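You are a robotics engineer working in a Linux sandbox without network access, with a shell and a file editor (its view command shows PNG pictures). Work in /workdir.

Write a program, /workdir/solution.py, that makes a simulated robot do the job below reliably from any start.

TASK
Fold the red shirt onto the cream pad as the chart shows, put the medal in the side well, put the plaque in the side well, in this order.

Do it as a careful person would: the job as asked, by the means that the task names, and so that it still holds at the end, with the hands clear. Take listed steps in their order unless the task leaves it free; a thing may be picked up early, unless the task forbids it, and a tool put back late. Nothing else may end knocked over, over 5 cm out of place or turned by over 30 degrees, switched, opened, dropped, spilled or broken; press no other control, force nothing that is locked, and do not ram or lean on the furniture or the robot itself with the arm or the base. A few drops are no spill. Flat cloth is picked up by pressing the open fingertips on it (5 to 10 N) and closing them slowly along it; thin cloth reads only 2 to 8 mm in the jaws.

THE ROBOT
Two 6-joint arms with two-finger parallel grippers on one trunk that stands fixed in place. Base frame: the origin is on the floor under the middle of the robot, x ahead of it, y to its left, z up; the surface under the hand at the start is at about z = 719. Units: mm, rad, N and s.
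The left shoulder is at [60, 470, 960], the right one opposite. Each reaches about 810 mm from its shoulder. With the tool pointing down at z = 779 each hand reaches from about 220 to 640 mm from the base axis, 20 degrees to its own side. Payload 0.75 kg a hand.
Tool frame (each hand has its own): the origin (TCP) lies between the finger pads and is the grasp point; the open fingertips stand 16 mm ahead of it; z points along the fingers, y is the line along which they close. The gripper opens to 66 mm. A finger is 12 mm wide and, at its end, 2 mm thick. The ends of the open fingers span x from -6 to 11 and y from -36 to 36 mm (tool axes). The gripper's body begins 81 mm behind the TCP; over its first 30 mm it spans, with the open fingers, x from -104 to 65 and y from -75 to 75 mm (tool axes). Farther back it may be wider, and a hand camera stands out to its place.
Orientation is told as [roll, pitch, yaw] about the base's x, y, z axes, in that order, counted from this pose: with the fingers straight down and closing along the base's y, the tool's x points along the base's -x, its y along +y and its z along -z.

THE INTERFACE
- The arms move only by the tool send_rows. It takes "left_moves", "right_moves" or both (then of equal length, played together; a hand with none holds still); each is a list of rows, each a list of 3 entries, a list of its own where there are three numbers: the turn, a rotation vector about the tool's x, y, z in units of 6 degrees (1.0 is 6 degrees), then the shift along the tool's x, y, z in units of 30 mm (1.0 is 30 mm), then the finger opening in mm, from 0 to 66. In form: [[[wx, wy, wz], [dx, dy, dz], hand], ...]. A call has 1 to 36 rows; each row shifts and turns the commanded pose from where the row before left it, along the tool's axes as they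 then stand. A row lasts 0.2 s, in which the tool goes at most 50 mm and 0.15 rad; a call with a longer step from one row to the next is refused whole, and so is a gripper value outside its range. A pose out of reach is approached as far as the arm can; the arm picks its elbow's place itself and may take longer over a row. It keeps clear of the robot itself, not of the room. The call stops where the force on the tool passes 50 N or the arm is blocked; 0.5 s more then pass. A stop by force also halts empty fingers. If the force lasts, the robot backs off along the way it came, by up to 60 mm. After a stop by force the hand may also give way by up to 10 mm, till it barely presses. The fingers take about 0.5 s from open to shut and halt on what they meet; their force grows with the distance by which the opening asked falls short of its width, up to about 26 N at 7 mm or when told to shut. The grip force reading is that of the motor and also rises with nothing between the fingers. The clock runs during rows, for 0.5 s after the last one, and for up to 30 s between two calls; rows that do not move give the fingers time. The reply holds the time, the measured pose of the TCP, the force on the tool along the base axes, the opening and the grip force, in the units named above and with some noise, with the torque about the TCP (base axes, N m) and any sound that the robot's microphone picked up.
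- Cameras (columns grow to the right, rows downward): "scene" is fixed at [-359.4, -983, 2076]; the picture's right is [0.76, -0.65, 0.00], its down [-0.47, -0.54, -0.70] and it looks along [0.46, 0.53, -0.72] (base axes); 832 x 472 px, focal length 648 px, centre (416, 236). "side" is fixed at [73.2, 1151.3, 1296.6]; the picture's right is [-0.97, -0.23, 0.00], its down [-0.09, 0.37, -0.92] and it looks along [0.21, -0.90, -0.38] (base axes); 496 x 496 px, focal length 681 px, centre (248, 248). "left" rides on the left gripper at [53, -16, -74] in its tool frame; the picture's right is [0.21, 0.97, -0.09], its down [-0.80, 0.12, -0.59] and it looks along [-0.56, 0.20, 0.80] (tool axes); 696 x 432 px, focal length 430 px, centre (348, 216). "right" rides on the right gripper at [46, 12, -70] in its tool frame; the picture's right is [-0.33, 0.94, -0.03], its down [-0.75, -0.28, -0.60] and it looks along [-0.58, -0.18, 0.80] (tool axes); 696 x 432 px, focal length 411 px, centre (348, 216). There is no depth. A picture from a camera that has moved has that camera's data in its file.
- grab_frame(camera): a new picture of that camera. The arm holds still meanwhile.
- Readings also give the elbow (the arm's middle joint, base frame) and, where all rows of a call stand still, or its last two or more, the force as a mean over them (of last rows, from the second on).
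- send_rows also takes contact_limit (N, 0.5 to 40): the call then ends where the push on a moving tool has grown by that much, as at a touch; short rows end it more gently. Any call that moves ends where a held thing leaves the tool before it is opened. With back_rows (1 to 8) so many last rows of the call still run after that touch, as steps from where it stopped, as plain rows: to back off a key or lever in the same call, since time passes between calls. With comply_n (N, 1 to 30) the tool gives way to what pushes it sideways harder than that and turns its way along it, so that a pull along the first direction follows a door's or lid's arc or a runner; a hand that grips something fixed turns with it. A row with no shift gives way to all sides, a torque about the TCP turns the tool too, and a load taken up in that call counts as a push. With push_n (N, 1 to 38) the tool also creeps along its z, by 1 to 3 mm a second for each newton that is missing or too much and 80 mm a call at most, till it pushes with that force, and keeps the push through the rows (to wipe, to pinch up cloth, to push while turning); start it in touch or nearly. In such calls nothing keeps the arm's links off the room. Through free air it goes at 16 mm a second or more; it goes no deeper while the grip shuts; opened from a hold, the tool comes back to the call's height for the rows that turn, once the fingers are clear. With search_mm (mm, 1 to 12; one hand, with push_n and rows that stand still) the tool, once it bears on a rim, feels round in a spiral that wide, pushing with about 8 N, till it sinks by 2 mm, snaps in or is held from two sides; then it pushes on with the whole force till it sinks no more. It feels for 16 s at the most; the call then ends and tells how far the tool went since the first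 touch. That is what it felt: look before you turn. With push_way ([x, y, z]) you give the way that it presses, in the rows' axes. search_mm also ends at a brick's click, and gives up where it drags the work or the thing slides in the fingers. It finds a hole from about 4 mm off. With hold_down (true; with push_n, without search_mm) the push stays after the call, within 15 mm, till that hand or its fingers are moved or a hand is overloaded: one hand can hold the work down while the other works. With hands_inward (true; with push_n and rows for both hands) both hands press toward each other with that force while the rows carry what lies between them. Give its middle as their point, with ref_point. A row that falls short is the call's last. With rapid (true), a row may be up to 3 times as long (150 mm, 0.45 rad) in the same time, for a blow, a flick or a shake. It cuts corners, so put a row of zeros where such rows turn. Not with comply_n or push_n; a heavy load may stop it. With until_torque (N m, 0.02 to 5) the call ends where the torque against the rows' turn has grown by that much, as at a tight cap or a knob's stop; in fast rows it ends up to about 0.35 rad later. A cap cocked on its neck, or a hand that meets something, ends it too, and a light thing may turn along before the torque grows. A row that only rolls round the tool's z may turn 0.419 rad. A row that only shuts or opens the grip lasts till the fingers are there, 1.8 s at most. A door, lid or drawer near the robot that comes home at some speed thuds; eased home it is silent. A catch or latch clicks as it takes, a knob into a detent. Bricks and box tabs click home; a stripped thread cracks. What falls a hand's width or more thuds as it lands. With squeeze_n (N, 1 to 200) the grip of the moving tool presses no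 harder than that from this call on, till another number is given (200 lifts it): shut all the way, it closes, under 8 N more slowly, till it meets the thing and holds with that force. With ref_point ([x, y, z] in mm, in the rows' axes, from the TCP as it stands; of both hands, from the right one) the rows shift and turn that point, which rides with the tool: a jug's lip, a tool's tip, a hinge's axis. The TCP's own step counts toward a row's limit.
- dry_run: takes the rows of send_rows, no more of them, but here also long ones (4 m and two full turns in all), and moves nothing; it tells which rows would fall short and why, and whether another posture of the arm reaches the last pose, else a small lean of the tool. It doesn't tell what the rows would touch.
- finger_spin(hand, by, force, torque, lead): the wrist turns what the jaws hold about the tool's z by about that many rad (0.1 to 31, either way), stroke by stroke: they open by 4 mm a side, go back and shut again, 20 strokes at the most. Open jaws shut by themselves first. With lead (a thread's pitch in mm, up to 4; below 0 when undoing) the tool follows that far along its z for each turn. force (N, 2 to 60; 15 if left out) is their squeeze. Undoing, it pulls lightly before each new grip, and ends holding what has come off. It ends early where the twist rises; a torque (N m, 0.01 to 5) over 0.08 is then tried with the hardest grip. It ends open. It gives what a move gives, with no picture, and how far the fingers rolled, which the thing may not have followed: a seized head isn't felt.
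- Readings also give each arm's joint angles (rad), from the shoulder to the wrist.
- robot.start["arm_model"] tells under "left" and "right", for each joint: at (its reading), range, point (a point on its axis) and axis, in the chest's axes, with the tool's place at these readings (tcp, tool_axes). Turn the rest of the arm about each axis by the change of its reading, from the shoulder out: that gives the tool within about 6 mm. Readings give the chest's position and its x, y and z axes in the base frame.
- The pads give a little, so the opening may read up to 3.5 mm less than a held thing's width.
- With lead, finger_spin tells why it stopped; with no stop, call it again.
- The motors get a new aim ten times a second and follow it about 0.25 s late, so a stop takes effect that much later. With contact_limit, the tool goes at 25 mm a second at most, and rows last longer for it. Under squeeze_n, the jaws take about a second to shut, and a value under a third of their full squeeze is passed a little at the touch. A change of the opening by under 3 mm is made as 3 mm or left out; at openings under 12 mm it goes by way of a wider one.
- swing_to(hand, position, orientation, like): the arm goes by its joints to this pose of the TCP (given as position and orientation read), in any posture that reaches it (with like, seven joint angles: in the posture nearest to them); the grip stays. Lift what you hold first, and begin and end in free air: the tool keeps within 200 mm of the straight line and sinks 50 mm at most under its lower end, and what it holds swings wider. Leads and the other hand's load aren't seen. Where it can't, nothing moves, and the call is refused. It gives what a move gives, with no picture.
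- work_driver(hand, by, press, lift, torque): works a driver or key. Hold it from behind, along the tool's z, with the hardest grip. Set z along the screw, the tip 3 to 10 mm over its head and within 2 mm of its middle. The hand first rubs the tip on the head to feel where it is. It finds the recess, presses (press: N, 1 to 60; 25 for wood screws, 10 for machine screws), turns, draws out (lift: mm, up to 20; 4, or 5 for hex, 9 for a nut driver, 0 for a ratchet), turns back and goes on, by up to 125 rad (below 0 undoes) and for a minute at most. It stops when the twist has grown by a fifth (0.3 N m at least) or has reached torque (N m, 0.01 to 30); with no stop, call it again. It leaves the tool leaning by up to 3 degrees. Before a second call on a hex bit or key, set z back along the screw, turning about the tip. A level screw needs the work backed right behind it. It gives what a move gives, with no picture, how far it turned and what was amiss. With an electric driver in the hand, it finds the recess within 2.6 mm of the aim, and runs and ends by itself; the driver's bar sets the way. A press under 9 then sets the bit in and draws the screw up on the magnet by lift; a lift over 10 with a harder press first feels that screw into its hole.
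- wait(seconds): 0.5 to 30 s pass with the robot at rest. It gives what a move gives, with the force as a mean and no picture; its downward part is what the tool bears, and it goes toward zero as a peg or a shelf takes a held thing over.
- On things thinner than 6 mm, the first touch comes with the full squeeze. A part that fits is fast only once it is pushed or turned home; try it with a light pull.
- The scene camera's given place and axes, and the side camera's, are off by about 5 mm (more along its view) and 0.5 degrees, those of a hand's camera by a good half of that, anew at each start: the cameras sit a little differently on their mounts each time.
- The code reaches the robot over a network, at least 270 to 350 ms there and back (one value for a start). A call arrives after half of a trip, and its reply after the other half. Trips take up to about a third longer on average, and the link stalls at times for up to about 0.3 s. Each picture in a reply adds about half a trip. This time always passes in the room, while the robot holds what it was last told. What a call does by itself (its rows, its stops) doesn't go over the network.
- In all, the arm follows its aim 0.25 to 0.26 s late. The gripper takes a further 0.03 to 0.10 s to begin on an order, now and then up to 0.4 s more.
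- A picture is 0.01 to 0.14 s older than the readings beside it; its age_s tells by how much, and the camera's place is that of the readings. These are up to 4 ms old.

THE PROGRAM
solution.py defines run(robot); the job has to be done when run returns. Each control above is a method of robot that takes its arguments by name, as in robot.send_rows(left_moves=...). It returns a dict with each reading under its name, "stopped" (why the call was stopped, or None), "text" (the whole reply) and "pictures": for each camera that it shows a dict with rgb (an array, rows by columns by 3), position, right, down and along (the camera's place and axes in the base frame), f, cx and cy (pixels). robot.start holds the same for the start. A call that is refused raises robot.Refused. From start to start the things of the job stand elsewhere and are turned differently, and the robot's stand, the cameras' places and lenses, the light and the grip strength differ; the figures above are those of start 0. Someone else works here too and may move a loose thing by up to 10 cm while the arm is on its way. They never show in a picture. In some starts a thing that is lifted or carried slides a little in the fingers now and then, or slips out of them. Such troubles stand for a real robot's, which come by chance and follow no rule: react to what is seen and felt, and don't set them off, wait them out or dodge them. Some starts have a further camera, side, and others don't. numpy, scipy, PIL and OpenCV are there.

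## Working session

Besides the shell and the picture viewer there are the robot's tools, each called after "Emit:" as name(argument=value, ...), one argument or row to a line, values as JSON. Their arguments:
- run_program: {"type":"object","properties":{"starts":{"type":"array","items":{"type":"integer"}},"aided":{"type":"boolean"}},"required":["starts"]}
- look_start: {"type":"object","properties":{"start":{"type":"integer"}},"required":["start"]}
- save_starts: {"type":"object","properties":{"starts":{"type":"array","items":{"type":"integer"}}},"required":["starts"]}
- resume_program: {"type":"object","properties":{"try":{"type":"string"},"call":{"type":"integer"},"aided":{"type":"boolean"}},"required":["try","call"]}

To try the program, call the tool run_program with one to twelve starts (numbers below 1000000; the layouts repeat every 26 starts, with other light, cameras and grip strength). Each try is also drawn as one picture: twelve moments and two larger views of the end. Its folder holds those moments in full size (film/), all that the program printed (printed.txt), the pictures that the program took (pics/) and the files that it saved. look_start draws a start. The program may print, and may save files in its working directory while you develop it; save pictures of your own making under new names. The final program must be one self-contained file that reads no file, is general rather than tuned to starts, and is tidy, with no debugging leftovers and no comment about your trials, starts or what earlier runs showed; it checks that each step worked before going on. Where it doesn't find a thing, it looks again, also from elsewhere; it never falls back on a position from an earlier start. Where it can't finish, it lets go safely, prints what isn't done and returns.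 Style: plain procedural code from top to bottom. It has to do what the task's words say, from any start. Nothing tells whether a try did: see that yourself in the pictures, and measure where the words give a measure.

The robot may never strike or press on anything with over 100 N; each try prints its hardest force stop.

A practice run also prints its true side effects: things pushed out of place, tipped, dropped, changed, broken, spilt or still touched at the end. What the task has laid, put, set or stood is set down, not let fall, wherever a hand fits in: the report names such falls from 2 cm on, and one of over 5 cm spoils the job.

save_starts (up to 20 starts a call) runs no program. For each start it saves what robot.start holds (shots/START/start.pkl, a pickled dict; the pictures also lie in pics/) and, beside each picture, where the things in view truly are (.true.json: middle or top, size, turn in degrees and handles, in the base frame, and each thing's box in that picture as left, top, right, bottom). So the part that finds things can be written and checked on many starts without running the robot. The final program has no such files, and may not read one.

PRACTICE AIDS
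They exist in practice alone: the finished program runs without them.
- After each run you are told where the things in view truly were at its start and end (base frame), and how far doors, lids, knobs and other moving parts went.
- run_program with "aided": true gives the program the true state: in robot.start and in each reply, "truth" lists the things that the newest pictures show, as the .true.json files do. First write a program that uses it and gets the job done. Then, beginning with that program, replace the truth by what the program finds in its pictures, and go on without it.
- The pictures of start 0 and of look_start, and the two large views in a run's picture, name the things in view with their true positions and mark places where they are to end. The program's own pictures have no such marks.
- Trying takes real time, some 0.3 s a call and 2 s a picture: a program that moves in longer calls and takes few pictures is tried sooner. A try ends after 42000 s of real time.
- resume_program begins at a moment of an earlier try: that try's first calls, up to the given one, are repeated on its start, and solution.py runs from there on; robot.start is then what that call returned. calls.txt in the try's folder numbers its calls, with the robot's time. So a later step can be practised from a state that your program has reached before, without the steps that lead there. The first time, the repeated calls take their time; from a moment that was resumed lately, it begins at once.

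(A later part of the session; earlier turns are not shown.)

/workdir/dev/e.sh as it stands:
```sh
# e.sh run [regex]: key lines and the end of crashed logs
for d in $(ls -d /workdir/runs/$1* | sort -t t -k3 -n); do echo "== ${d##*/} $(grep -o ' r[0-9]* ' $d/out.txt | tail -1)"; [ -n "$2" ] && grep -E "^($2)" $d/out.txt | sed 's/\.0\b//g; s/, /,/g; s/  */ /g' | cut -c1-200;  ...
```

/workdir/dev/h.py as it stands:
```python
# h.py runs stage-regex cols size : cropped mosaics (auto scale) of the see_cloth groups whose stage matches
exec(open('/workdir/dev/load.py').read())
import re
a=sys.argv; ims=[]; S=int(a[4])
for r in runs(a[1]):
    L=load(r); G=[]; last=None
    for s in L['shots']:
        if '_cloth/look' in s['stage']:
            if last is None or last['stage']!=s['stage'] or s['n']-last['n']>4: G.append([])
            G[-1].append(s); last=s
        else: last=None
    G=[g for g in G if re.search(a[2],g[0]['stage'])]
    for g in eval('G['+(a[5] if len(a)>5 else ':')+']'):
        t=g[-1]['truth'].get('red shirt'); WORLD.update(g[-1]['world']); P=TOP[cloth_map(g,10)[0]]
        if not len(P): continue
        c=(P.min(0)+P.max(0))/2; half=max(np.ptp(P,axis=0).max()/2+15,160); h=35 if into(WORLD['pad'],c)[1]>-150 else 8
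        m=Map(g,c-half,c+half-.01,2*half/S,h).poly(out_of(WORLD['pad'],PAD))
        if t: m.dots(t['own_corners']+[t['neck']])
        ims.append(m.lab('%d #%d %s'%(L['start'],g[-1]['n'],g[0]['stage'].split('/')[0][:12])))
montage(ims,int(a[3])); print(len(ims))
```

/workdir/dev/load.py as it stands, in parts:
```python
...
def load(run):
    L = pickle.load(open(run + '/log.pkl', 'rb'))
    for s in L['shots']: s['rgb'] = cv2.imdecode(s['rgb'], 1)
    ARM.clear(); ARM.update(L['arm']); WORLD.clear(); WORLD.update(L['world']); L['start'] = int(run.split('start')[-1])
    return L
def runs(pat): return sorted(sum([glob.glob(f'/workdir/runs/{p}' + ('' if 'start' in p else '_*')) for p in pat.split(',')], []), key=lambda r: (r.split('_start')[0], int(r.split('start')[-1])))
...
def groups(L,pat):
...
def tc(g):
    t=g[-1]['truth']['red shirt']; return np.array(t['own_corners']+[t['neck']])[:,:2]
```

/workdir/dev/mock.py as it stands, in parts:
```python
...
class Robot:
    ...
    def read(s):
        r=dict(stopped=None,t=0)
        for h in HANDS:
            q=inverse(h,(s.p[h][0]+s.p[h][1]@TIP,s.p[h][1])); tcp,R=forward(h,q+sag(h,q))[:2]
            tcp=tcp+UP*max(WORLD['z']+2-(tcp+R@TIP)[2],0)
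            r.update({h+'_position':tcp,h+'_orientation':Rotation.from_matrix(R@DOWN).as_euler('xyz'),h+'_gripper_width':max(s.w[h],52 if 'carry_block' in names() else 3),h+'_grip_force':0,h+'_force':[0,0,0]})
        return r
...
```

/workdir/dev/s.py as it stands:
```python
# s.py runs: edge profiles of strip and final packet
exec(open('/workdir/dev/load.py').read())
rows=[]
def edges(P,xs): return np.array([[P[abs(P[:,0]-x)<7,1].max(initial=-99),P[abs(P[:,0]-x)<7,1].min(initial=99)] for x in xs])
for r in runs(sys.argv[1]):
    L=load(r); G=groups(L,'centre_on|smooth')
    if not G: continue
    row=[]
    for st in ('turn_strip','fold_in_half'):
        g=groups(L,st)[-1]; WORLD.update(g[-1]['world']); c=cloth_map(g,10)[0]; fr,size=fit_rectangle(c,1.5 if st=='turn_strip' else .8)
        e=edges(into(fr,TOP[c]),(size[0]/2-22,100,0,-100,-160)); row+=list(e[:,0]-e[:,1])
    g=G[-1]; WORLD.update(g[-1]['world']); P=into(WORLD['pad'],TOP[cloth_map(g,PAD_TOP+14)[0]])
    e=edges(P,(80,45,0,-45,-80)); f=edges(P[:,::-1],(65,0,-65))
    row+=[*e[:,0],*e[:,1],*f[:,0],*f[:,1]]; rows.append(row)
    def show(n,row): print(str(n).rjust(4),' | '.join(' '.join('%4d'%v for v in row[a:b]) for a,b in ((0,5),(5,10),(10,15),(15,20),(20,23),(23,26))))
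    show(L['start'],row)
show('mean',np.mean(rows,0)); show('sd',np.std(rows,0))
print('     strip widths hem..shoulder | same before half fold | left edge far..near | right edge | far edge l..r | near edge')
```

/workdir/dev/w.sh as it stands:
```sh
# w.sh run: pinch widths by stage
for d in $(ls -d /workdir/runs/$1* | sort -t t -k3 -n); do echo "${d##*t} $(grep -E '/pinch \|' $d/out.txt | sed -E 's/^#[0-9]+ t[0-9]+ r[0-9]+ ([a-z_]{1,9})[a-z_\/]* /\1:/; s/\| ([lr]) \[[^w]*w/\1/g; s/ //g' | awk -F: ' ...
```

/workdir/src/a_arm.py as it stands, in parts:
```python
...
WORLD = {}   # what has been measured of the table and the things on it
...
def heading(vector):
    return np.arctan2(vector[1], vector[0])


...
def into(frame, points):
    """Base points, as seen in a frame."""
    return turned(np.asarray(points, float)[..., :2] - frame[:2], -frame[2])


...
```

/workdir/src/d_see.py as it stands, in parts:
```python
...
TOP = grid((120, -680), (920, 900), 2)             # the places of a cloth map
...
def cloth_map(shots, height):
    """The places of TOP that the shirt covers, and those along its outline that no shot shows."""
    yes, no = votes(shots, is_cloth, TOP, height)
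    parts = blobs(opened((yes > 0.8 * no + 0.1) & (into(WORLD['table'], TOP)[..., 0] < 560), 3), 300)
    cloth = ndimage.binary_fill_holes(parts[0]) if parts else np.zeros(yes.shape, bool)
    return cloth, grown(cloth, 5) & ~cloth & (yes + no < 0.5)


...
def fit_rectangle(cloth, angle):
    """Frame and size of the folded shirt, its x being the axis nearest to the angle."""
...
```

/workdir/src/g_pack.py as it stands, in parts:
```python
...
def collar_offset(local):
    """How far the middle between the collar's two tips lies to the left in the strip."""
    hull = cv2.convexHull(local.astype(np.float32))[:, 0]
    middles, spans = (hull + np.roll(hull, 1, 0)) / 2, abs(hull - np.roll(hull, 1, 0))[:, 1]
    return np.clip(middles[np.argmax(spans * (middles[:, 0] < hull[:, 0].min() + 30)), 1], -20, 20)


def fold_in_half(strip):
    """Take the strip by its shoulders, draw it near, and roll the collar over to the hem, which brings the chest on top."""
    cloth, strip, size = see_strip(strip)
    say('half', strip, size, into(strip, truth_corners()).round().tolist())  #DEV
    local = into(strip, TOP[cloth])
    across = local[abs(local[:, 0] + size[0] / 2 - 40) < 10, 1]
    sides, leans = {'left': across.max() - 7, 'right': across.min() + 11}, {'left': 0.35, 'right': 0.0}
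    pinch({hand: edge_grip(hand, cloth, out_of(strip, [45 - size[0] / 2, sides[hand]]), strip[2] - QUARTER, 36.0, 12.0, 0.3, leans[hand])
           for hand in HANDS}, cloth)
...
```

Emit:
run_program(
  starts=[341,367,358,360,362,347,359,312,355,342,349,344],
  aided=true,
)

```text
start 341: the program ran to its end; ended at 513 s after 260 calls; force stops 0; side effects: none; picture: runs/055_start341/film.png
truly, at the start (base frame, mm): red shirt middle [360.0, -196.0, 749.0], its own corners (two of the hem, then the upper outer ends) [[306.0, -208.0, 730.0], [366.0, -191.0, 729.0], [379.0, -263.0, 729.0], [342.0, -74.0, 729.0]], the middle of its top edge [413.0, -171.0, 729.0], 22% lying open; medal middle [348.0, -421.0, 736.0], turned -106.0 degrees; side well top [385.0, 168.0, 733.0], turned -92.0 degrees; plaque middle [464.0, -389.0, 736.0], turned -51.0 degrees; shadow box middle [389.0, 278.0, 743.0], turned -92.0 degrees; pad middle [391.0, 321.0, 741.0]
truly, at the end (base frame, mm): red shirt middle [380.0, 325.0, 758.0], its own corners (two of the hem, then the upper outer ends) [[490.0, 346.0, 759.0], [468.0, 321.0, 761.0], [382.0, 318.0, 755.0], [385.0, 256.0, 760.0]], the middle of its top edge [481.0, 331.0, 764.0], 24% lying open; medal middle [434.0, 168.0, 742.0], turned -2.0 degrees; side well top [384.0, 170.0, 733.0], turned -93.0 degrees; plaque middle [337.0, 174.0, 742.0], turned -93.0 degrees; pad middle [391.0, 324.0, 741.0]; shadow box middle [389.0, 281.0, 743.0], turned -93.0 degrees; large picture frame middle [674.0, 390.0, 735.0], turned 94.0 degrees; grey frame glass middle [674.0, 390.0, 734.0], turned 94.0 degrees; spotted backing board middle [674.0, 390.0, 732.0], turned 94.0 degrees
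truly, parts that move: spray bottle trigger turns from 0 (shut) to 20 (open) degrees: -0 at the start, -0 to -0 on the way, -0 at the end

start 367: the program ran to its end; ended at 514 s after 266 calls; force stops 0; side effects: none; picture: runs/055_start367/film.png
truly, at the start (base frame, mm): red shirt middle [361.0, -196.0, 749.0], its own corners (two of the hem, then the upper outer ends) [[306.0, -208.0, 730.0], [366.0, -191.0, 729.0], [379.0, -263.0, 729.0], [342.0, -74.0, 729.0]], the middle of its top edge [413.0, -171.0, 729.0], 22% lying open; medal middle [348.0, -421.0, 736.0], turned -106.0 degrees; side well top [385.0, 168.0, 733.0], turned -92.0 degrees; plaque middle [464.0, -389.0, 736.0], turned -51.0 degrees; shadow box middle [389.0, 278.0, 743.0], turned -92.0 degrees; pad middle [391.0, 321.0, 741.0]
truly, at the end (base frame, mm): red shirt middle [381.0, 333.0, 758.0], its own corners (two of the hem, then the upper outer ends) [[484.0, 354.0, 756.0], [474.0, 328.0, 762.0], [390.0, 344.0, 756.0], [406.0, 265.0, 765.0]], the middle of its top edge [481.0, 350.0, 765.0], 24% lying open; medal middle [440.0, 168.0, 742.0], turned -3.0 degrees; side well top [384.0, 170.0, 733.0], turned -92.0 degrees; plaque middle [343.0, 175.0, 742.0], turned -92.0 degrees; pad middle [390.0, 324.0, 741.0]; shadow box middle [389.0, 281.0, 743.0], turned -92.0 degrees; large picture frame middle [673.0, 390.0, 735.0], turned 94.0 degrees; grey frame glass middle [673.0, 390.0, 734.0], turned 94.0 degrees; spotted backing board middle [673.0, 390.0, 732.0], turned 94.0 degrees
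truly, parts that move: white frame strut turns from 0 (shut) to 38 (open) degrees: 38.4 at the start, 38.4 to 38.4 on the way, 38.4 at the end
Carrying the medal: a move was stopped in row 12 (right hand): the held thing left the tool; the commanded pose is now the measured one

start 358: the program ran to its end; ended at 527 s after 264 calls; force stops 0; side effects: none; picture: runs/055_start358/film.png
truly, at the start (base frame, mm): red shirt middle [392.0, -164.0, 735.0], its own corners (two of the hem, then the upper outer ends) [[336.0, -162.0, 716.0], [398.0, -161.0, 715.0], [392.0, -234.0, 714.0], [406.0, -42.0, 715.0]], the middle of its top edge [449.0, -155.0, 715.0], 22% lying open; medal middle [351.0, -366.0, 722.0], turned -94.0 degrees; side well top [519.0, 236.0, 719.0], turned -101.0 degrees; plaque middle [482.0, -394.0, 721.0], turned 78.0 degrees
truly, at the end (base frame, mm): red shirt middle [531.0, 394.0, 743.0], its own corners (two of the hem, then the upper outer ends) [[634.0, 418.0, 741.0], [612.0, 350.0, 743.0], [595.0, 397.0, 738.0], [544.0, 354.0, 746.0]], the middle of its top edge [633.0, 384.0, 742.0], 29% lying open; medal middle [569.0, 228.0, 728.0], turned -11.0 degrees; side well top [516.0, 238.0, 719.0], turned -101.0 degrees; plaque middle [471.0, 248.0, 727.0], turned 79.0 degrees; pad middle [546.0, 388.0, 727.0]; shadow box middle [537.0, 347.0, 729.0], turned -101.0 degrees
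truly, parts that move: white frame strut turns from 0 (shut) to 38 (open) degrees: 38.4 at the start, 38.4 to 38.4 on the way, 38.4 at the end

start 360: the program ran to its end; ended at 510 s after 267 calls; force stops 0; side effects: none; picture: runs/055_start360/film.png
truly, at the start (base frame, mm): red shirt middle [394.0, -115.0, 747.0], its own corners (two of the hem, then the upper outer ends) [[340.0, -129.0, 728.0], [399.0, -110.0, 727.0], [415.0, -181.0, 727.0], [371.0, 6.0, 727.0]], the middle of its top edge [446.0, -88.0, 727.0], 22% lying open; medal middle [222.0, -353.0, 735.0], turned -83.0 degrees; side well top [433.0, 174.0, 731.0], turned -95.0 degrees; plaque middle [333.0, -424.0, 735.0], turned 118.0 degrees; shadow box middle [442.0, 284.0, 741.0], turned -95.0 degrees; pad middle [446.0, 327.0, 739.0]; spray bottle middle [470.0, -823.0, 1000.0], turned -76.0 degrees
truly, at the end (base frame, mm): red shirt middle [439.0, 329.0, 755.0], its own corners (two of the hem, then the upper outer ends) [[547.0, 350.0, 752.0], [521.0, 308.0, 751.0], [487.0, 375.0, 752.0], [448.0, 251.0, 763.0]], the middle of its top edge [535.0, 326.0, 754.0], 23% lying open; medal middle [484.0, 167.0, 741.0], turned -5.0 degrees; side well top [433.0, 174.0, 731.0], turned -95.0 degrees; plaque middle [387.0, 185.0, 741.0], turned -94.0 degrees; pad middle [446.0, 327.0, 739.0]; shadow box middle [442.0, 284.0, 741.0], turned -95.0 degrees; spray bottle middle [470.0, -823.0, 1000.0], turned -76.0 degrees
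Carrying the plaque: a move was stopped in row 5 (right hand): the held thing left the tool; the commanded pose is now the measured one
Carrying the plaque: a move was stopped in row 25 (right hand): the held thing left the tool; the commanded pose is now the measured one
Carrying the plaque: a move was stopped in row 4 (left hand): the held thing left the tool; the commanded pose is now the measured one

start 362: the program ran to its end; ended at 552 s after 269 calls; force stops 0; side effects: none; picture: runs/055_start362/film.png
truly, at the start (base frame, mm): red shirt middle [517.0, 45.0, 735.0], its own corners (two of the hem, then the upper outer ends) [[466.0, 22.0, 716.0], [521.0, 51.0, 715.0], [549.0, -17.0, 715.0], [473.0, 160.0, 715.0]], the middle of its top edge [563.0, 80.0, 715.0], 22% lying open; medal middle [389.0, -242.0, 722.0], turned -114.0 degrees; side well top [562.0, 307.0, 719.0], turned -93.0 degrees; plaque middle [538.0, -277.0, 722.0], turned -96.0 degrees
truly, at the end (base frame, mm): red shirt middle [557.0, 450.0, 744.0], its own corners (two of the hem, then the upper outer ends) [[683.0, 488.0, 748.0], [662.0, 445.0, 745.0], [540.0, 409.0, 741.0], [531.0, 386.0, 748.0]], the middle of its top edge [648.0, 446.0, 748.0], 29% lying open; medal middle [615.0, 306.0, 728.0], turned -93.0 degrees; side well top [562.0, 305.0, 719.0], turned -93.0 degrees; plaque middle [517.0, 305.0, 728.0], turned -93.0 degrees; pad middle [570.0, 459.0, 727.0]; shadow box middle [568.0, 415.0, 729.0], turned -93.0 degrees
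truly, parts that move: spray bottle trigger turns from 0 (shut) to 20 (open) degrees: -0 at the start, -0 to -0 on the way, -0 at the end; white frame strut turns from 0 (shut) to 38 (open) degrees: 38.5 at the start, 38.5 to 38.5 on the way, 38.5 at the end

start 347: the program ran to its end; ended at 530 s after 279 calls; force stops 0; side effects: none; picture: runs/055_start347/film.png
truly, at the start (base frame, mm): red shirt middle [448.0, 23.0, 733.0], its own corners (two of the hem, then the upper outer ends) [[412.0, -20.0, 714.0], [449.0, 30.0, 712.0], [504.0, -19.0, 712.0], [359.0, 108.0, 712.0]], the middle of its top edge [474.0, 74.0, 713.0], 22% lying open; medal middle [395.0, -269.0, 721.0], turned -99.0 degrees; side well top [452.0, 256.0, 717.0], turned -85.0 degrees; plaque middle [561.0, -321.0, 719.0], turned 158.0 degrees; shadow box middle [443.0, 366.0, 727.0], turned -85.0 degrees; pad middle [440.0, 409.0, 725.0]
truly, at the end (base frame, mm): red shirt middle [437.0, 406.0, 740.0], its own corners (two of the hem, then the upper outer ends) [[533.0, 462.0, 739.0], [529.0, 419.0, 738.0], [471.0, 472.0, 738.0], [439.0, 388.0, 741.0]], the middle of its top edge [545.0, 389.0, 740.0], 27% lying open; medal middle [503.0, 269.0, 727.0], turned 5.0 degrees; side well top [451.0, 257.0, 717.0], turned -86.0 degrees; plaque middle [405.0, 256.0, 725.0], turned 94.0 degrees; pad middle [440.0, 410.0, 725.0]; shadow box middle [443.0, 367.0, 727.0], turned -86.0 degrees
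truly, parts that move: white frame strut turns from 0 (shut) to 38 (open) degrees: 38.4 at the start, 38.4 to 38.4 on the way, 38.4 at the end; spray bottle trigger turns from 0 (shut) to 20 (open) degrees: -0 at the start, -0 to -0 on the way, -0 at the end
Carrying the medal: a move was stopped in row 5 (right hand): the held thing left the tool; the commanded pose is now the measured one

start 359: the program ran to its end; ended at 512 s after 269 calls; force stops 0; side effects: none; picture: runs/055_start359/film.png
truly, at the start (base frame, mm): red shirt middle [364.0, -192.0, 746.0], its own corners (two of the hem, then the upper outer ends) [[308.0, -191.0, 727.0], [370.0, -188.0, 726.0], [367.0, -262.0, 725.0], [373.0, -69.0, 725.0]], the middle of its top edge [420.0, -180.0, 726.0], 22% lying open; medal middle [275.0, -448.0, 734.0], turned -125.0 degrees; side well top [423.0, 246.0, 730.0], turned -100.0 degrees; plaque middle [399.0, -482.0, 732.0], turned -171.0 degrees
truly, at the end (base frame, mm): red shirt middle [445.0, 399.0, 754.0], its own corners (two of the hem, then the upper outer ends) [[544.0, 417.0, 751.0], [529.0, 368.0, 755.0], [455.0, 420.0, 750.0], [456.0, 331.0, 760.0]], the middle of its top edge [545.0, 384.0, 749.0], 24% lying open; medal middle [471.0, 237.0, 740.0], turned -10.0 degrees; side well top [423.0, 246.0, 730.0], turned -100.0 degrees; plaque middle [376.0, 256.0, 738.0], turned -98.0 degrees; pad middle [449.0, 398.0, 738.0]; shadow box middle [441.0, 355.0, 740.0], turned -100.0 degrees

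start 312: the program ran to its end; ended at 560 s after 293 calls; force stops 0; side effects: none; picture: runs/055_start312/film.png
truly, at the start (base frame, mm): red shirt middle [338.0, -97.0, 741.0], its own corners (two of the hem, then the upper outer ends) [[286.0, -117.0, 722.0], [342.0, -92.0, 721.0], [366.0, -161.0, 720.0], [302.0, 21.0, 721.0]], the middle of its top edge [386.0, -65.0, 721.0], 22% lying open; medal middle [260.0, -348.0, 728.0], turned -116.0 degrees; side well top [426.0, 289.0, 725.0], turned -94.0 degrees; plaque middle [420.0, -305.0, 728.0], turned 114.0 degrees; folding chart middle [847.0, -248.0, 852.0], turned -98.0 degrees
truly, at the end (base frame, mm): red shirt middle [424.0, 439.0, 748.0], its own corners (two of the hem, then the upper outer ends) [[532.0, 466.0, 748.0], [536.0, 388.0, 750.0], [408.0, 439.0, 743.0], [444.0, 411.0, 752.0]], the middle of its top edge [512.0, 403.0, 744.0], 27% lying open; medal middle [479.0, 283.0, 734.0], turned -6.0 degrees; side well top [425.0, 288.0, 725.0], turned -94.0 degrees; plaque middle [384.0, 291.0, 734.0], turned 84.0 degrees; pad middle [437.0, 442.0, 733.0]; shadow box middle [434.0, 398.0, 735.0], turned -94.0 degrees; spray bottle trigger middle [496.0, -743.0, 1084.0], turned to -0.0 degrees (shut 0.0, open 20.0); spray bottle middle [517.0, -772.0, 994.0], turned -54.0 degrees
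truly, parts that move: spray bottle trigger turns from 0 (shut) to 20 (open) degrees: -0 at the start, -0 to -0 on the way, -0 at the end; white frame strut turns from 0 (shut) to 38 (open) degrees: 38.4 at the start, 38.4 to 38.4 on the way, 38.4 at the end
Carrying the plaque: a move was stopped in row 7 (right hand): the held thing left the tool; the commanded pose is now the measured one
Carrying the medal: a move was stopped in row 17 (right hand): the held thing left the tool; the commanded pose is now the measured one

start 355: the program ran to its end; ended at 559 s after 270 calls; force stops 0; side effects: none; picture: runs/055_start355/film.png
truly, at the start (base frame, mm): red shirt middle [491.0, 34.0, 747.0], its own corners (two of the hem, then the upper outer ends) [[458.0, -11.0, 728.0], [492.0, 41.0, 727.0], [550.0, -4.0, 726.0], [397.0, 113.0, 727.0]], the middle of its top edge [514.0, 87.0, 727.0], 22% lying open; medal middle [444.0, -271.0, 736.0], turned -47.0 degrees; side well top [402.0, 383.0, 731.0], turned -73.0 degrees; plaque middle [649.0, -212.0, 734.0], turned 84.0 degrees
truly, at the end (base frame, mm): red shirt middle [345.0, 529.0, 755.0], its own corners (two of the hem, then the upper outer ends) [[432.0, 585.0, 756.0], [425.0, 561.0, 759.0], [355.0, 527.0, 753.0], [381.0, 474.0, 760.0]], the middle of its top edge [447.0, 560.0, 755.0], 25% lying open; medal middle [449.0, 400.0, 742.0], turned 17.0 degrees; side well top [402.0, 385.0, 731.0], turned -73.0 degrees; plaque middle [356.0, 374.0, 740.0], turned -73.0 degrees; shadow box middle [370.0, 491.0, 741.0], turned -73.0 degrees; pad middle [357.0, 532.0, 739.0]
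truly, parts that move: spray bottle trigger turns from 0 (shut) to 20 (open) degrees: -0 at the start, -0 to -0 on the way, -0 at the end; white frame strut turns from 0 (shut) to 38 (open) degrees: 38.4 at the start, 38.4 to 38.4 on the way, 38.4 at the end

start 342: the program ran to its end; ended at 559 s after 294 calls; force stops 0; side effects: none; picture: runs/055_start342/film.png
truly, at the start (base frame, mm): red shirt middle [380.0, 11.0, 743.0], its own corners (two of the hem, then the upper outer ends) [[325.0, 7.0, 724.0], [386.0, 15.0, 723.0], [389.0, -58.0, 722.0], [379.0, 135.0, 723.0]], the middle of its top edge [436.0, 28.0, 723.0], 22% lying open; medal middle [336.0, -367.0, 730.0], turned -87.0 degrees; side well top [343.0, 331.0, 727.0], turned -86.0 degrees; plaque middle [427.0, -358.0, 730.0], turned -157.0 degrees; shadow box middle [334.0, 442.0, 737.0], turned -86.0 degrees
truly, at the end (base frame, mm): red shirt middle [320.0, 488.0, 751.0], its own corners (two of the hem, then the upper outer ends) [[433.0, 543.0, 751.0], [436.0, 481.0, 751.0], [303.0, 489.0, 746.0], [328.0, 443.0, 752.0]], the middle of its top edge [412.0, 502.0, 745.0], 27% lying open; medal middle [388.0, 335.0, 736.0], turned 4.0 degrees; side well top [342.0, 333.0, 727.0], turned -86.0 degrees; plaque middle [298.0, 332.0, 736.0], turned -87.0 degrees; shadow box middle [334.0, 444.0, 737.0], turned -86.0 degrees; pad middle [330.0, 486.0, 735.0]; large picture frame middle [641.0, 479.0, 729.0], turned 96.0 degrees; grey frame glass middle [641.0, 479.0, 728.0], turned 96.0 degrees; spotted backing board middle [641.0, 479.0, 726.0], turned 96.0 degrees
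truly, parts that move: spray bottle trigger turns from 0 (shut) to 20 (open) degrees: -0 at the start, -0 to -0 on the way, -0 at the end; white frame strut turns from 0 (shut) to 38 (open) degrees: 38.4 at the start, 38.4 to 38.4 on the way, 38.4 at the end
Carrying the medal: a move was stopped in row 10 (left hand): the held thing left the tool; the commanded pose is now the measured one
Carrying the plaque: a move was stopped in row 9 (right hand): the held thing left the tool; the commanded pose is now the measured one

start 349: the program ran to its end; ended at 503 s after 265 calls; force stops 0; side effects: none; picture: runs/055_start349/film.png
truly, at the start (base frame, mm): red shirt middle [326.0, -104.0, 743.0], its own corners (two of the hem, then the upper outer ends) [[280.0, -134.0, 724.0], [329.0, -97.0, 723.0], [368.0, -160.0, 722.0], [266.0, 3.0, 723.0]], the middle of its top edge [366.0, -62.0, 723.0], 22% lying open; medal middle [304.0, -270.0, 731.0], turned -99.0 degrees; side well top [435.0, 284.0, 727.0], turned -97.0 degrees; plaque middle [424.0, -330.0, 729.0], turned 145.0 degrees
truly, at the end (base frame, mm): red shirt middle [446.0, 436.0, 751.0], its own corners (two of the hem, then the upper outer ends) [[550.0, 465.0, 749.0], [553.0, 422.0, 754.0], [419.0, 415.0, 747.0], [466.0, 412.0, 757.0]], the middle of its top edge [539.0, 406.0, 756.0], 25% lying open; medal middle [488.0, 280.0, 737.0], turned -97.0 degrees; side well top [435.0, 285.0, 727.0], turned -97.0 degrees; plaque middle [392.0, 291.0, 735.0], turned 83.0 degrees; pad middle [453.0, 437.0, 735.0]; shadow box middle [449.0, 394.0, 737.0], turned -97.0 degrees; spray bottle trigger middle [570.0, -791.0, 1086.0], turned to -0.0 degrees (shut 0.0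, open 20.0)
truly, parts that move: spray bottle trigger turns from 0 (shut) to 20 (open) degrees: -0 at the start, -0 to -0 on the way, -0 at the end; white frame strut turns from 0 (shut) to 38 (open) degrees: 38.4 at the start, 38.4 to 38.4 on the way, 38.4 at the end

start 344: the program ran to its end; ended at 531 s after 260 calls; force stops 0; side effects: none; picture: runs/055_start344/film.png
truly, at the start (base frame, mm): red shirt middle [445.0, 117.0, 748.0], its own corners (two of the hem, then the upper outer ends) [[394.0, 96.0, 729.0], [450.0, 122.0, 728.0], [475.0, 53.0, 727.0], [407.0, 234.0, 727.0]], the middle of its top edge [493.0, 150.0, 728.0], 22% lying open; medal middle [609.0, -136.0, 736.0], turned -73.0 degrees; side well top [348.0, 410.0, 732.0], turned -85.0 degrees; plaque middle [501.0, -168.0, 734.0], turned 25.0 degrees; shadow box middle [339.0, 520.0, 742.0], turned -85.0 degrees
truly, at the end (base frame, mm): red shirt middle [323.0, 563.0, 757.0], its own corners (two of the hem, then the upper outer ends) [[411.0, 599.0, 753.0], [418.0, 565.0, 758.0], [302.0, 561.0, 751.0], [331.0, 538.0, 757.0]], the middle of its top edge [427.0, 563.0, 760.0], 24% lying open; medal middle [395.0, 415.0, 742.0], turned -176.0 degrees; side well top [347.0, 410.0, 732.0], turned -86.0 degrees; plaque middle [298.0, 407.0, 740.0], turned -84.0 degrees; shadow box middle [338.0, 520.0, 742.0], turned -86.0 degrees; pad middle [335.0, 563.0, 740.0]
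truly, parts that move: white frame strut turns from 0 (shut) to 38 (open) degrees: 38.4 at the start, 38.4 to 38.4 on the way, 38.4 at the end
```

```bash
cd /workdir; mkdir -p tmp/v055; cp src/*.py tmp/v055; python3 dev/r.py 055 300 4; sh dev/w.sh 055; for d in runs/055*; do echo -n "${d##*t} $(grep -o 'D,B \[\[[0-9]*' $d/out.txt | cut -c7-) "; done
```

```text
 312 hull 221x193 c( -6, -6) a -7 fill 0.90 | med 207x181 c( -9, -4) a -8 out(far,l,near,r) [10  5  4  6] | vs target [-9 11 11 22] | N [ 82 -16] top 39
 341 hull 217x177 c( -8, -1) a  0 fill 0.92 | med 207x169 c(-10,  0) a -2 out(far,l,near,r) [5 5 5 3] | vs target [-9 -2  7  0] | N [104  18] top 41
 342 hull 225x186 c( -3,  7) a  1 fill 0.93 | med 215x177 c( -1,  4) a  1 out(far,l,near,r) [3 7 6 2] | vs target [-2 12  7 -2] | N [77  6] top 38
 344 hull 227x177 c( -2,  0) a  0 fill 0.89 | med 205x170 c(-10,  0) a  0 out(far,l,near,r) [18  2  2  3] | vs target [ 1 -2  6 -1] | N [98 -3] top 41
 347 hull 232x196 c(  8, -6) a -1 fill 0.87 | med 208x186 c(  1, -3) a  0 out(far,l,near,r) [18  3  3  9] | vs target [13  3 -4 17] | N [ 95 -18] top 44
 349 hull 220x185 c( -4,  0) a  0 fill 0.91 | med 209x176 c( -6,  0) a -1 out(far,l,near,r) [9 6 5 1] | vs target [-3  4  5  1] | N [ 99 -19] top 35
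 355 hull 227x178 c( -5, -2) a  0 fill 0.89 | med 211x168 c(-11,  0) a -2 out(far,l,near,r) [15  5  2  3] | vs target [-2 -3  9  1] | N [104   7] top 34
 358 hull 221x212 c(-10, -1) a  0 fill 0.89 | med 206x200 c(-16,  1) a -1 out(far,l,near,r) [13  3  1  8] | vs target [-10  15  11  18] | N [102   5] top 36
 359 hull 224x179 c(  4, -3) a  0 fill 0.86 | med 202x166 c( -2,  0) a  1 out(far,l,near,r) [16  3  3 11] | vs target [ 7 -2 -1  2] | N [94  2] top 36
 360 hull 215x172 c( -5,  1) a  0 fill 0.90 | med 200x164 c( -7,  3) a -1 out(far,l,near,r) [9 2 5 4] | vs target [-7 -1  2 -5] | N [96  8] top 37
 362 hull 235x208 c(  0,-15) a -2 fill 0.85 | med 221x183 c( -2, -6) a -3 out(far,l,near,r) [ 9  6  4 20] | vs target [11  0  8 32] | N [80  5] top 39
 367 hull 227x181 c( -6, 10) a  1 fill 0.87 | med 212x171 c(-10, 10) a  0 out(far,l,near,r) [13  6  4  3] | vs target [ -1  14  11 -13] | N [104  21] top 45
312  take_slee:l2.8>r2.2 fold_near:l2.0r1.2 lay_acros:l3.0r3.4 fold_far_:l2.8r2.6 fold_in_h:l2.8r2.6 tow_onto_:l6.0
341  take_slee:l2.7>r2.9 fold_near:l1.6r3.4 lay_acros:l3.4r4.0 fold_far_:l2.5r2.3 fold_in_h:l2.5r2.9 tow_onto_:l7.6
342  take_slee:l2.5>r2.7 fold_near:l2.1r2.5 lay_acros:l4.2r3.8 fold_far_:l2.3r2.3 fold_in_h:l1.9r3.4 tow_onto_:l7.1
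344  take_slee:l2.1>r2.9 fold_near:l2.1r1.9 lay_acros:l3.1r4.4 fold_far_:l2.7r2.7 fold_in_h:l2.1r4.4 tow_onto_:l6.7
347  take_slee:l2.9>r2.9 fold_near:l1.4r2.2 lay_acros:l2.9r4.3 fold_far_:l2.5r2.2 fold_in_h:l2.9r3.2 tow_onto_:l6.8
349  take_slee:l2.9>r2.4 fold_near:l2.2r2.2 lay_acros:l3.8r3.6 fold_far_:l2.9r2.9 fold_in_h:l2.6r2.9 tow_onto_:l6.2
355  take_slee:l2.2>r2.9 fold_near:l0.0r1.9>l2.2 lay_acros:l2.5r4.6>l4.0 fold_far_:l3.0r2.2 fold_in_h:l2.2r3.8 tow_onto_:l7.0
358  take_slee:l1.8>r2.9 fold_near:l1.8r2.5 lay_acros:l3.6r4.0 fold_far_:l2.2r2.2 fold_in_h:l3.2r4.0 tow_onto_:l6.5
359  take_slee:l2.3>r2.8 fold_near:l1.8r2.3 lay_acros:l3.5r3.7 fold_far_:l2.3r2.3 fold_in_h:l4.6r3.5 tow_onto_:l8.1
360  take_slee:l2.7>r2.7 fold_near:l1.6r3.1 lay_acros:l3.1r3.5 fold_far_:l2.7r2.3 fold_in_h:l2.7r3.5 tow_onto_:l7.8
362  take_slee:l2.7>r2.0 fold_near:l2.0r2.7 lay_acros:l3.7r2.0>r4.1 fold_far_:l2.7r2.4 fold_in_h:l2.0r3.1 tow_onto_:l5.1
367  take_slee:l2.2>r2.4 fold_near:l1.5r3.1 lay_acros:l4.0r3.4 fold_far_:l2.7r2.2 fold_in_h:l3.1r2.5 tow_onto_:l6.5
312 227 341 236 342 233 344 228 347 243 349 236 355 238 358 230 359 230 360 219 362 233 367 233 
```

View /workdir/tmp/m.png

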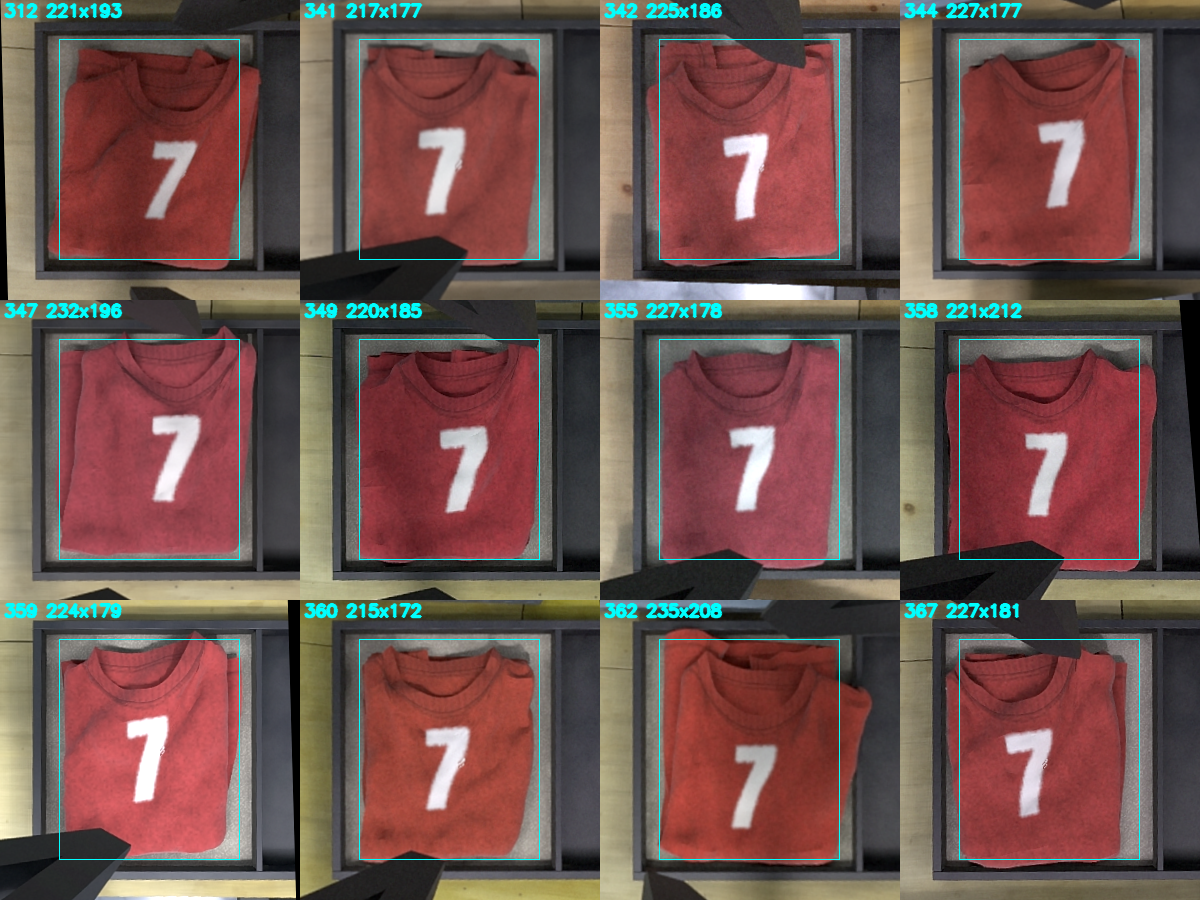

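```bash
cd /workdir && python3 dev/h.py 055_start358,055_start362,055_start312,055_start347 'fold_far|turn_|fold_in|bring' 4 320 ':4'; python3 dev/s.py 055; sh dev/e.sh 055 'far |hem ' | cut -c1-110 | paste - - - | sed -E 's/== 055_start//; s/\]\] \[\[[^\t]*/]]/g' | cut -c1-170
```

```text
16
 312  150  160  169  172  170 |  156  164  169  171  174 |   71   84   85   92  100 | -111 -109 -102  -90  -82 |  100   96   96 | -107 -113 -121
 341  150  156  156  160  162 |  155  157  158  160  163 |   84   87   85   85   88 |  -87  -90  -86  -82  -77 |   99   92   88 | -116 -114 -115
 342  154  160  162  168  168 |  165  164  163  170  169 |   92  101   94   94   89 |  -83  -83  -84  -85  -87 |  106  106  105 | -119 -112 -106
 344  153  153  156  180  151 |  155  155  155  177  152 |   82   86   86   86   85 |  -88  -89  -86  -83  -80 |   88   91  107 | -114 -112 -111
 347  159  160  166  166  160 |  161  161  168  167  160 |   89   88   91   92   88 | -105 -102  -97  -92  -90 |   99  105  121 | -103 -103 -103
 349  152  158  160  164  166 |  154  160  160  166  168 |   81   94   91   88   89 |  -90  -90  -89  -86  -82 |   98   99  106 | -113 -110 -111
 355  146  148  158  162  162 |  148  150  158  161  161 |   81   85   86   85   86 |  -90  -87  -85  -81  -78 |   92   95  103 | -116 -116 -116
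 358  174  174  177  184  187 |  174  174  174  185  188 |  100  104  101  101  103 | -104 -107 -102  -97  -89 |   94   88   87 | -119 -120 -120
 359  154  152  160  162  162 |  162  155  162  161  162 |   87   84   83   85   83 |  -91  -92  -86  -77  -76 |   92  100  115 | -108 -105 -100
 360  150  152  150  154  155 |  152  154  150  156  158 |   86   85   85   87   87 |  -83  -81  -83  -77  -70 |  103   91   90 | -111 -109 -102
 362  153  157  164  172  169 |  158  160  163  171  169 |   85   85   84   85   88 |  -85 -121 -109  -99  -90 |  121  109  103 | -112 -114 -117
 367  144  152  150  156  162 |  152  157  152  156  164 |  101  102  100   96   90 |  -77  -76  -76  -73  -69 |   95   98   94 | -120 -118 -111
mean  153  157  161  166  164 |  158  159  161  167  166 |   87   90   89   90   90 |  -91  -94  -91  -85  -81 |   99   97  101 | -113 -112 -111
  sd    7    6    7    8    8 |    6    5    6    8    8 |    7    7    5    5    5 |    9   12    9    7    6 |    8    6   10 |    5    4    6
     strip widths hem..shoulder | same before half fold | left edge far..near | right edge | far edge l..r | near edge
312  r 	far [281.8 89.11 0.04] D,B [[227,-0],[352,-313]]	hem 60 back -295 height 99.09828105382338 held [[-183,80],[-204,-80]]
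341  r 	far [289.87 26.24 0.02] D,B [[236,0],[316,-325]]	hem 105 back -255 height 104.89856290432846 held [[-201,73],[-196,-73]]
342  r 	far [292.64 95.41 -0. ] D,B [[233,0],[332,-318]]	hem 50 back -295 height 119.26272350186369 held [[-191,80],[-204,-76]]
344  r 	far [369.02 164.57 -0.07] D,B [[228,0],[342,-315]]	hem 20 back -315 height 132.325176561253 held [[-190,65],[-205,-69]]
347  r 	far [303.7 57.76 0.02] D,B [[243,-0],[340,-330]]	hem 50 back -310 height 97.86431358173631 held [[-185,72],[-206,-71]]
349  r 	far [281.77 103.62 0.02] D,B [[236,0],[352,-323]]	hem 50 back -280 height 130.89348100453287 held [[-185,76],[-204,-77]]
355  r 	far [357.71 108.23 0.04] D,B [[238,-0],[326,-328]]	hem -15 back -370 height 99.38948298938634 held [[-183,74],[-204,-74]]
358  r 	far [327.5 112.57 -0.07] D,B [[230,-0],[333,-315]]	hem 65 back -285 height 93.29329610843922 held [[-184,88],[-193,-81]]
359  r 	far [286.24 91.18 0.02] D,B [[230,0],[328,-340]]	hem 75 back -280 height 89.264680358011 held [[-180,70],[-199,-75]]
360  r 	far [295.71 26.86 0.02] D,B [[219,0],[321,-317]]	hem 110 back -254.89407589012774 height 85 held [[-192,74],[-193,-69]]
362  r 	far [344.4 108.1 -0.1] D,B [[233,0],[316,-326]]	hem 35 back -300 height 137.22780703745715 held [[-203,76],[-197,-75]]
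367  r 	far [289.38 32.62 0.01] D,B [[233,-0],[328,-325]]	hem 100 back -265 height 94.74784227628844 held [[-193,73],[-200,-72]]
```

View /workdir/tmp/m.png

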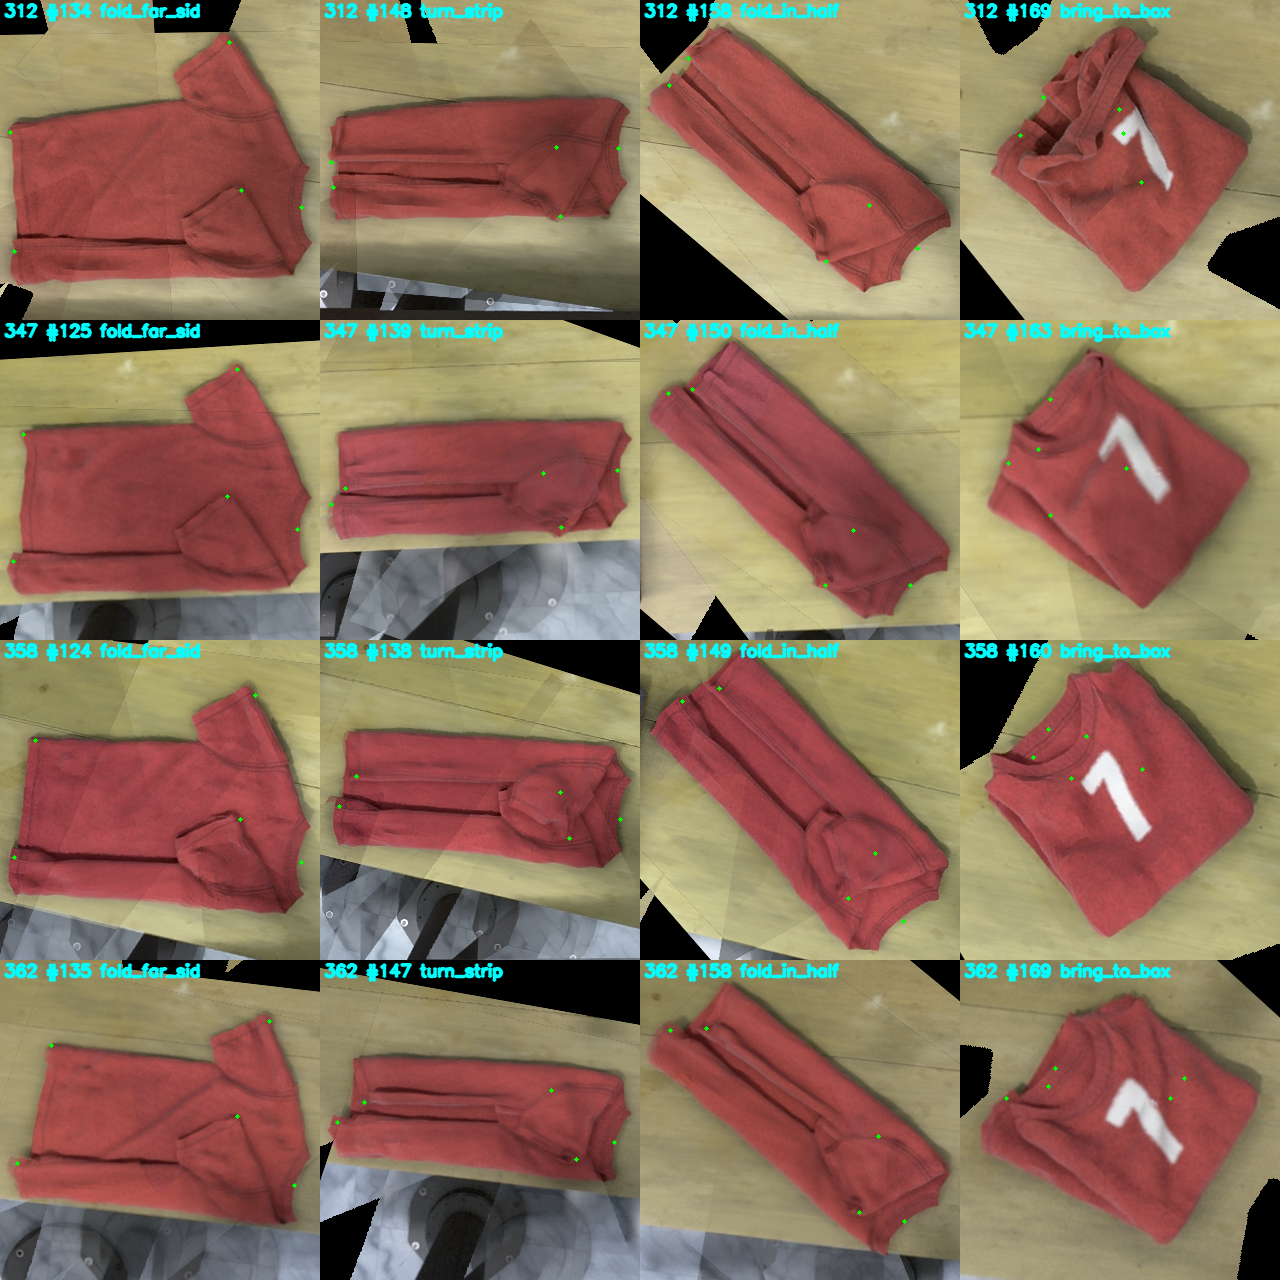

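```bash
cd /workdir && cat > tmp/t.py <<'EOF'
exec(open('/workdir/dev/load.py').read())
import re
for r in runs(sys.argv[1]):
    T=open(r+'/out.txt').read(); m=re.search(r'\nfar \[([^\]]*)\]',T)
    if not m: continue
    fr=np.array([float(v) for v in m.group(1).split()]); L=load(r); out=[]
    for st in ('fold_far','turn_strip'):
        g=groups(L,st)[-1]; WORLD.update(g[-1]['world']); P=into(fr,TOP[cloth_map(g,6)[0]])
        out.append(''.join(s['hand'][0] for s in g).ljust(3)+' '+' '.join('%3d..%3d'%(P[abs(P[:,1]-y)<6,0].min(),P[abs(P[:,1]-y)<6,0].max()) for y in (-30,-180,-350))+' T '+' '.join('%3d'%v for v in into(fr,tc(g))[[0,1,2,4],0]))
    sh=re.findall(r'shift (\w)\w+ \[([^\]]*)\]',T[m.start():])[:2]
    print('%3d'%L['start'],' | '.join(out),'sh',[int(float(s[1].split()[0])) for s in sh],'dz %.0f'%(WORLD['z']-(L['truth']['medal']['centre'][2]-14)))
EOF
python3 tmp/t.py 055
```

```text
312 rlr  -2..233  -1..249  -6..318 T  46 220 338  93 | rlr  10..163   6..175   1..176 T  58  94   2  98 sh [0, 2] dz 1
341 rrl   0..239   0..234  -8..299 T  54 238 312  64 | rrl   9..163   8..166   1..167 T  70 106  38  76 sh [-2, 0] dz -2
342 rrr  -2..239   1..245  -6..297 T  42 223 324  80 | rrr  13..169  13..175   7..177 T  57  96  21  92 sh [0, 2] dz 1
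344 rrl  -1..233  -2..248   0..305 T  57 226 333  96 | rr   11..165   5..164   1..159 T  69  93 -12  95 sh [2, 6] dz -2
347 rr   -2..247  -3..250  -4..321 T  47 240 332  87 | rrl   5..163   4..172   7..171 T  53  78  13  97 sh [4, 2] dz -2
349 rrlr   1..243  -3..254   0..337 T  58 239 345 100 | rrl  17..171  12..172   1..177 T  75 100   3 106 sh [-2, 2] dz -3
355 rlr  -1..243  -1..245  -3..302 T  46 237 318  74 | rlr   4..153   6..165   0..164 T  54  76  16  76 sh [-2, 4] dz -4
358 rlr  -1..235   0..239  -4..297 T  51 229 319  74 | rrl   6..179   6..183  -4..183 T  61 109  38  72 sh [2, 4] dz -1
359 rr    1..239   0..244  -9..324 T  47 231 320  67 | rr   13..167  12..170   4..172 T  60 107   7  84 sh [0, 0] dz -3
360 rrl  -4..235   2..238  -6..269 T  53 210 315  65 | rrl  13..165  14..164   7..163 T  74 104  15  80 sh [0, 2] dz -1
362 rrl   0..238   0..235  -7..287 T  48 234 306  56 | rr    6..164   7..172   4..175 T  55  90  35  67 sh [0, 2] dz -2
367 rrr   0..242   0..242  -6..295 T  51 238 323  75 | rrr  12..160  16..168  11..175 T  66  85  21  90 sh [0, 2] dz -1
```

```bash
cd /workdir && cat > dev/q.py <<'EOF'
exec(open('/workdir/dev/load.py').read())
import re
rows=[]
for r in runs(sys.argv[1]):
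    T=open(r+'/out.txt').read(); m=re.search(r'\nfar \[([^\]]*)\]',T)
    if not m or 'onpad' not in T: continue
    two=lambda k:[np.array(v) for v in eval(re.findall('\n'+k+r' (\[\[.*)',T)[-1].replace(']] [[',']],[['))]
    (sl,pv,co),t0=two('sleeve'); line=np.r_[pv,heading(co+[0,-82]-pv)]; (P,C),t1=two('P,C')
    L=load(r); g=groups(L,'lay_across')[-1]; WORLD.update(g[-1]['world'])
    A=tc(g); a=(A-A.mean(0))@[1,1j]; b=(t1-t1.mean(0))@[1,1j]; t=np.angle((a*b.conj()).sum()); o=A.mean(0)@[1,1j]-np.exp(1j*t)*(t1.mean(0)@[1,1j])
    Q=into(np.r_[o.real,o.imag,t],TOP[cloth_map(g,6)[0]]); e1=Q[abs(Q[:,0]-70)<6,1].max()
    tp=[s['truth']['pad'] for s in L['shots'][:15] if 'pad' in s['truth']][0]; d=L['shots'][15]['world']['pad'][:2]-np.array(tp['centre'][:2])
    fr=np.array([float(v) for v in m.group(1).split()]); g=groups(L,'fold_far')[-1]
    gs=groups(L,'fold_in_half')[-1]; WORLD.update(gs[-1]['world']); c=cloth_map(gs,10)[0]; st,size=fit_rectangle(c,.8); loc=into(st,TOP[c])
    ge=groups(L,'centre_on|smooth')[-1]; WORLD.update(ge[-1]['world']); c=cloth_map(ge,32)[0]; pk,sz=fit_rectangle(c,WORLD['pad'][2]); F=into(pk,TOP[c]); te=into(pk,tc(ge)+d)
    rows.append([L['start'],float(re.findall(r'pull ([\d.]+)',T)[-1]),np.degrees(t),-into(line,t0[4])[1],into(line,sl)[1],-t1[4,1],e1,e1-t1[4,1],into(fr,tc(g)[4]+d)[0],collar_offset(loc),size[1],te[4,1],te[4,0]-te[:2,0].mean(),np.ptp(F[:,1]),F[:,0].max()-sz[0]/2])
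R=np.array(rows); names='start pull ang N0 flap N1 edge gap1 gap2 coff w Ny N-hem W out'.split(); print(*['%5s'%n for n in names])
for row in R[R[:,1].argsort()]: print(*['%5d'%v for v in row])
print(*['%5d'%v for v in R.mean(0)]); print(*['%5d'%v for v in R.std(0)]); np.save('/workdir/tmp/q.npy',R)
print(*['%5.2f'%v for v in np.corrcoef(R.T)[9]])
EOF
python3 dev/q.py 050,051,055
```

```text
start  pull   ang    N0  flap    N1  edge  gap1  gap2  coff     w    Ny N-hem     W   out
  331    43    24    70   163    77     6    83    84   -11   157   -13    -5   188    12
  309    44    24    69   161    77     8    85    82     2   163     2     1   192    14
  319    45    23    73   161    77     9    86    90     6   168    -2   -16   198     5
  342    53    21    66   160    69     5    74    86     0   164     5   -23   186     3
  312    56    21    67   164    87    11    98   100   -16   166   -16   -16   192    10
  317    57    22    65   159    73    13    86    81     1   167   -12    -5   203     3
  349    58    21    63   164    77    11    88    96   -14   159   -18    -7   185     9
  344    63    25    55   169    72     8    80    99   -13   154    -6    10   176    19
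  296    69    20    74   162    87     9    96    89   -15   161   -15    -5   178     8
  307    73    23    61   160    76     9    85    88    -6   161   -11    -3   181     9
  311    76    21    76   157    83     2    85    90    -6   163   -26     7   200    11
  347    80    22    62   161    71    10    81    94     0   161   -23    10   199    17
  359    80    21    64   163    71     8    79    72    -3   158     0     9   181    16
  355    81    24    65   168    70     3    73    74     9   155     5    14   176    14
  362    83    37    62   164    79    -1    77    57    20   162     3   -21   209     9
  341    84    40    75   166    79     0    78    58    20   157    16     2   178     6
  321    85    20    69   161    79    13    92   103    -1   165     4    -8   198     4
  306    86    38    71   162    74     2    76    58    20   167    20    15   191    10
  303    87    27    60   167    78    11    89    86   -12   157   -19     5   184    14
  367    87    39    76   165    81    -2    78    70    12   153    19     1   181    11
  360    87    41    67   162    73     1    74    64     8   152     8     1   171     9
  315    88    40    74   165    83     1    84    84    -3   156   -14    14   176    12
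  332    88    39    72   163    75     2    77    45    20   169    19   -13   234     7
  310    90    36    70   162    75    10    85    76    14   161    15   -14   187     9
  336    90    36    69   163    78     3    81    79    12   169   -10    -3   212     1
  289    90    39    63   162    79     1    80    16    20   169    25     9   208     5
  308    90    36    78   163    77     1    78    70     6   159     6    19   178    11
  358    90    36    68   160    80     5    85    75    14   175    11    10   212    13
  328    75    29    68   163    77     6    83    77     3   162     0     0   191    10
   22    15     7     5     2     4     4     6    18    12     5    14    11    14     4
 0.20  0.53  0.75  0.26 -0.07 -0.21 -0.62 -0.63 -0.77  1.00  0.31  0.81  0.03  0.41 -0.34
```

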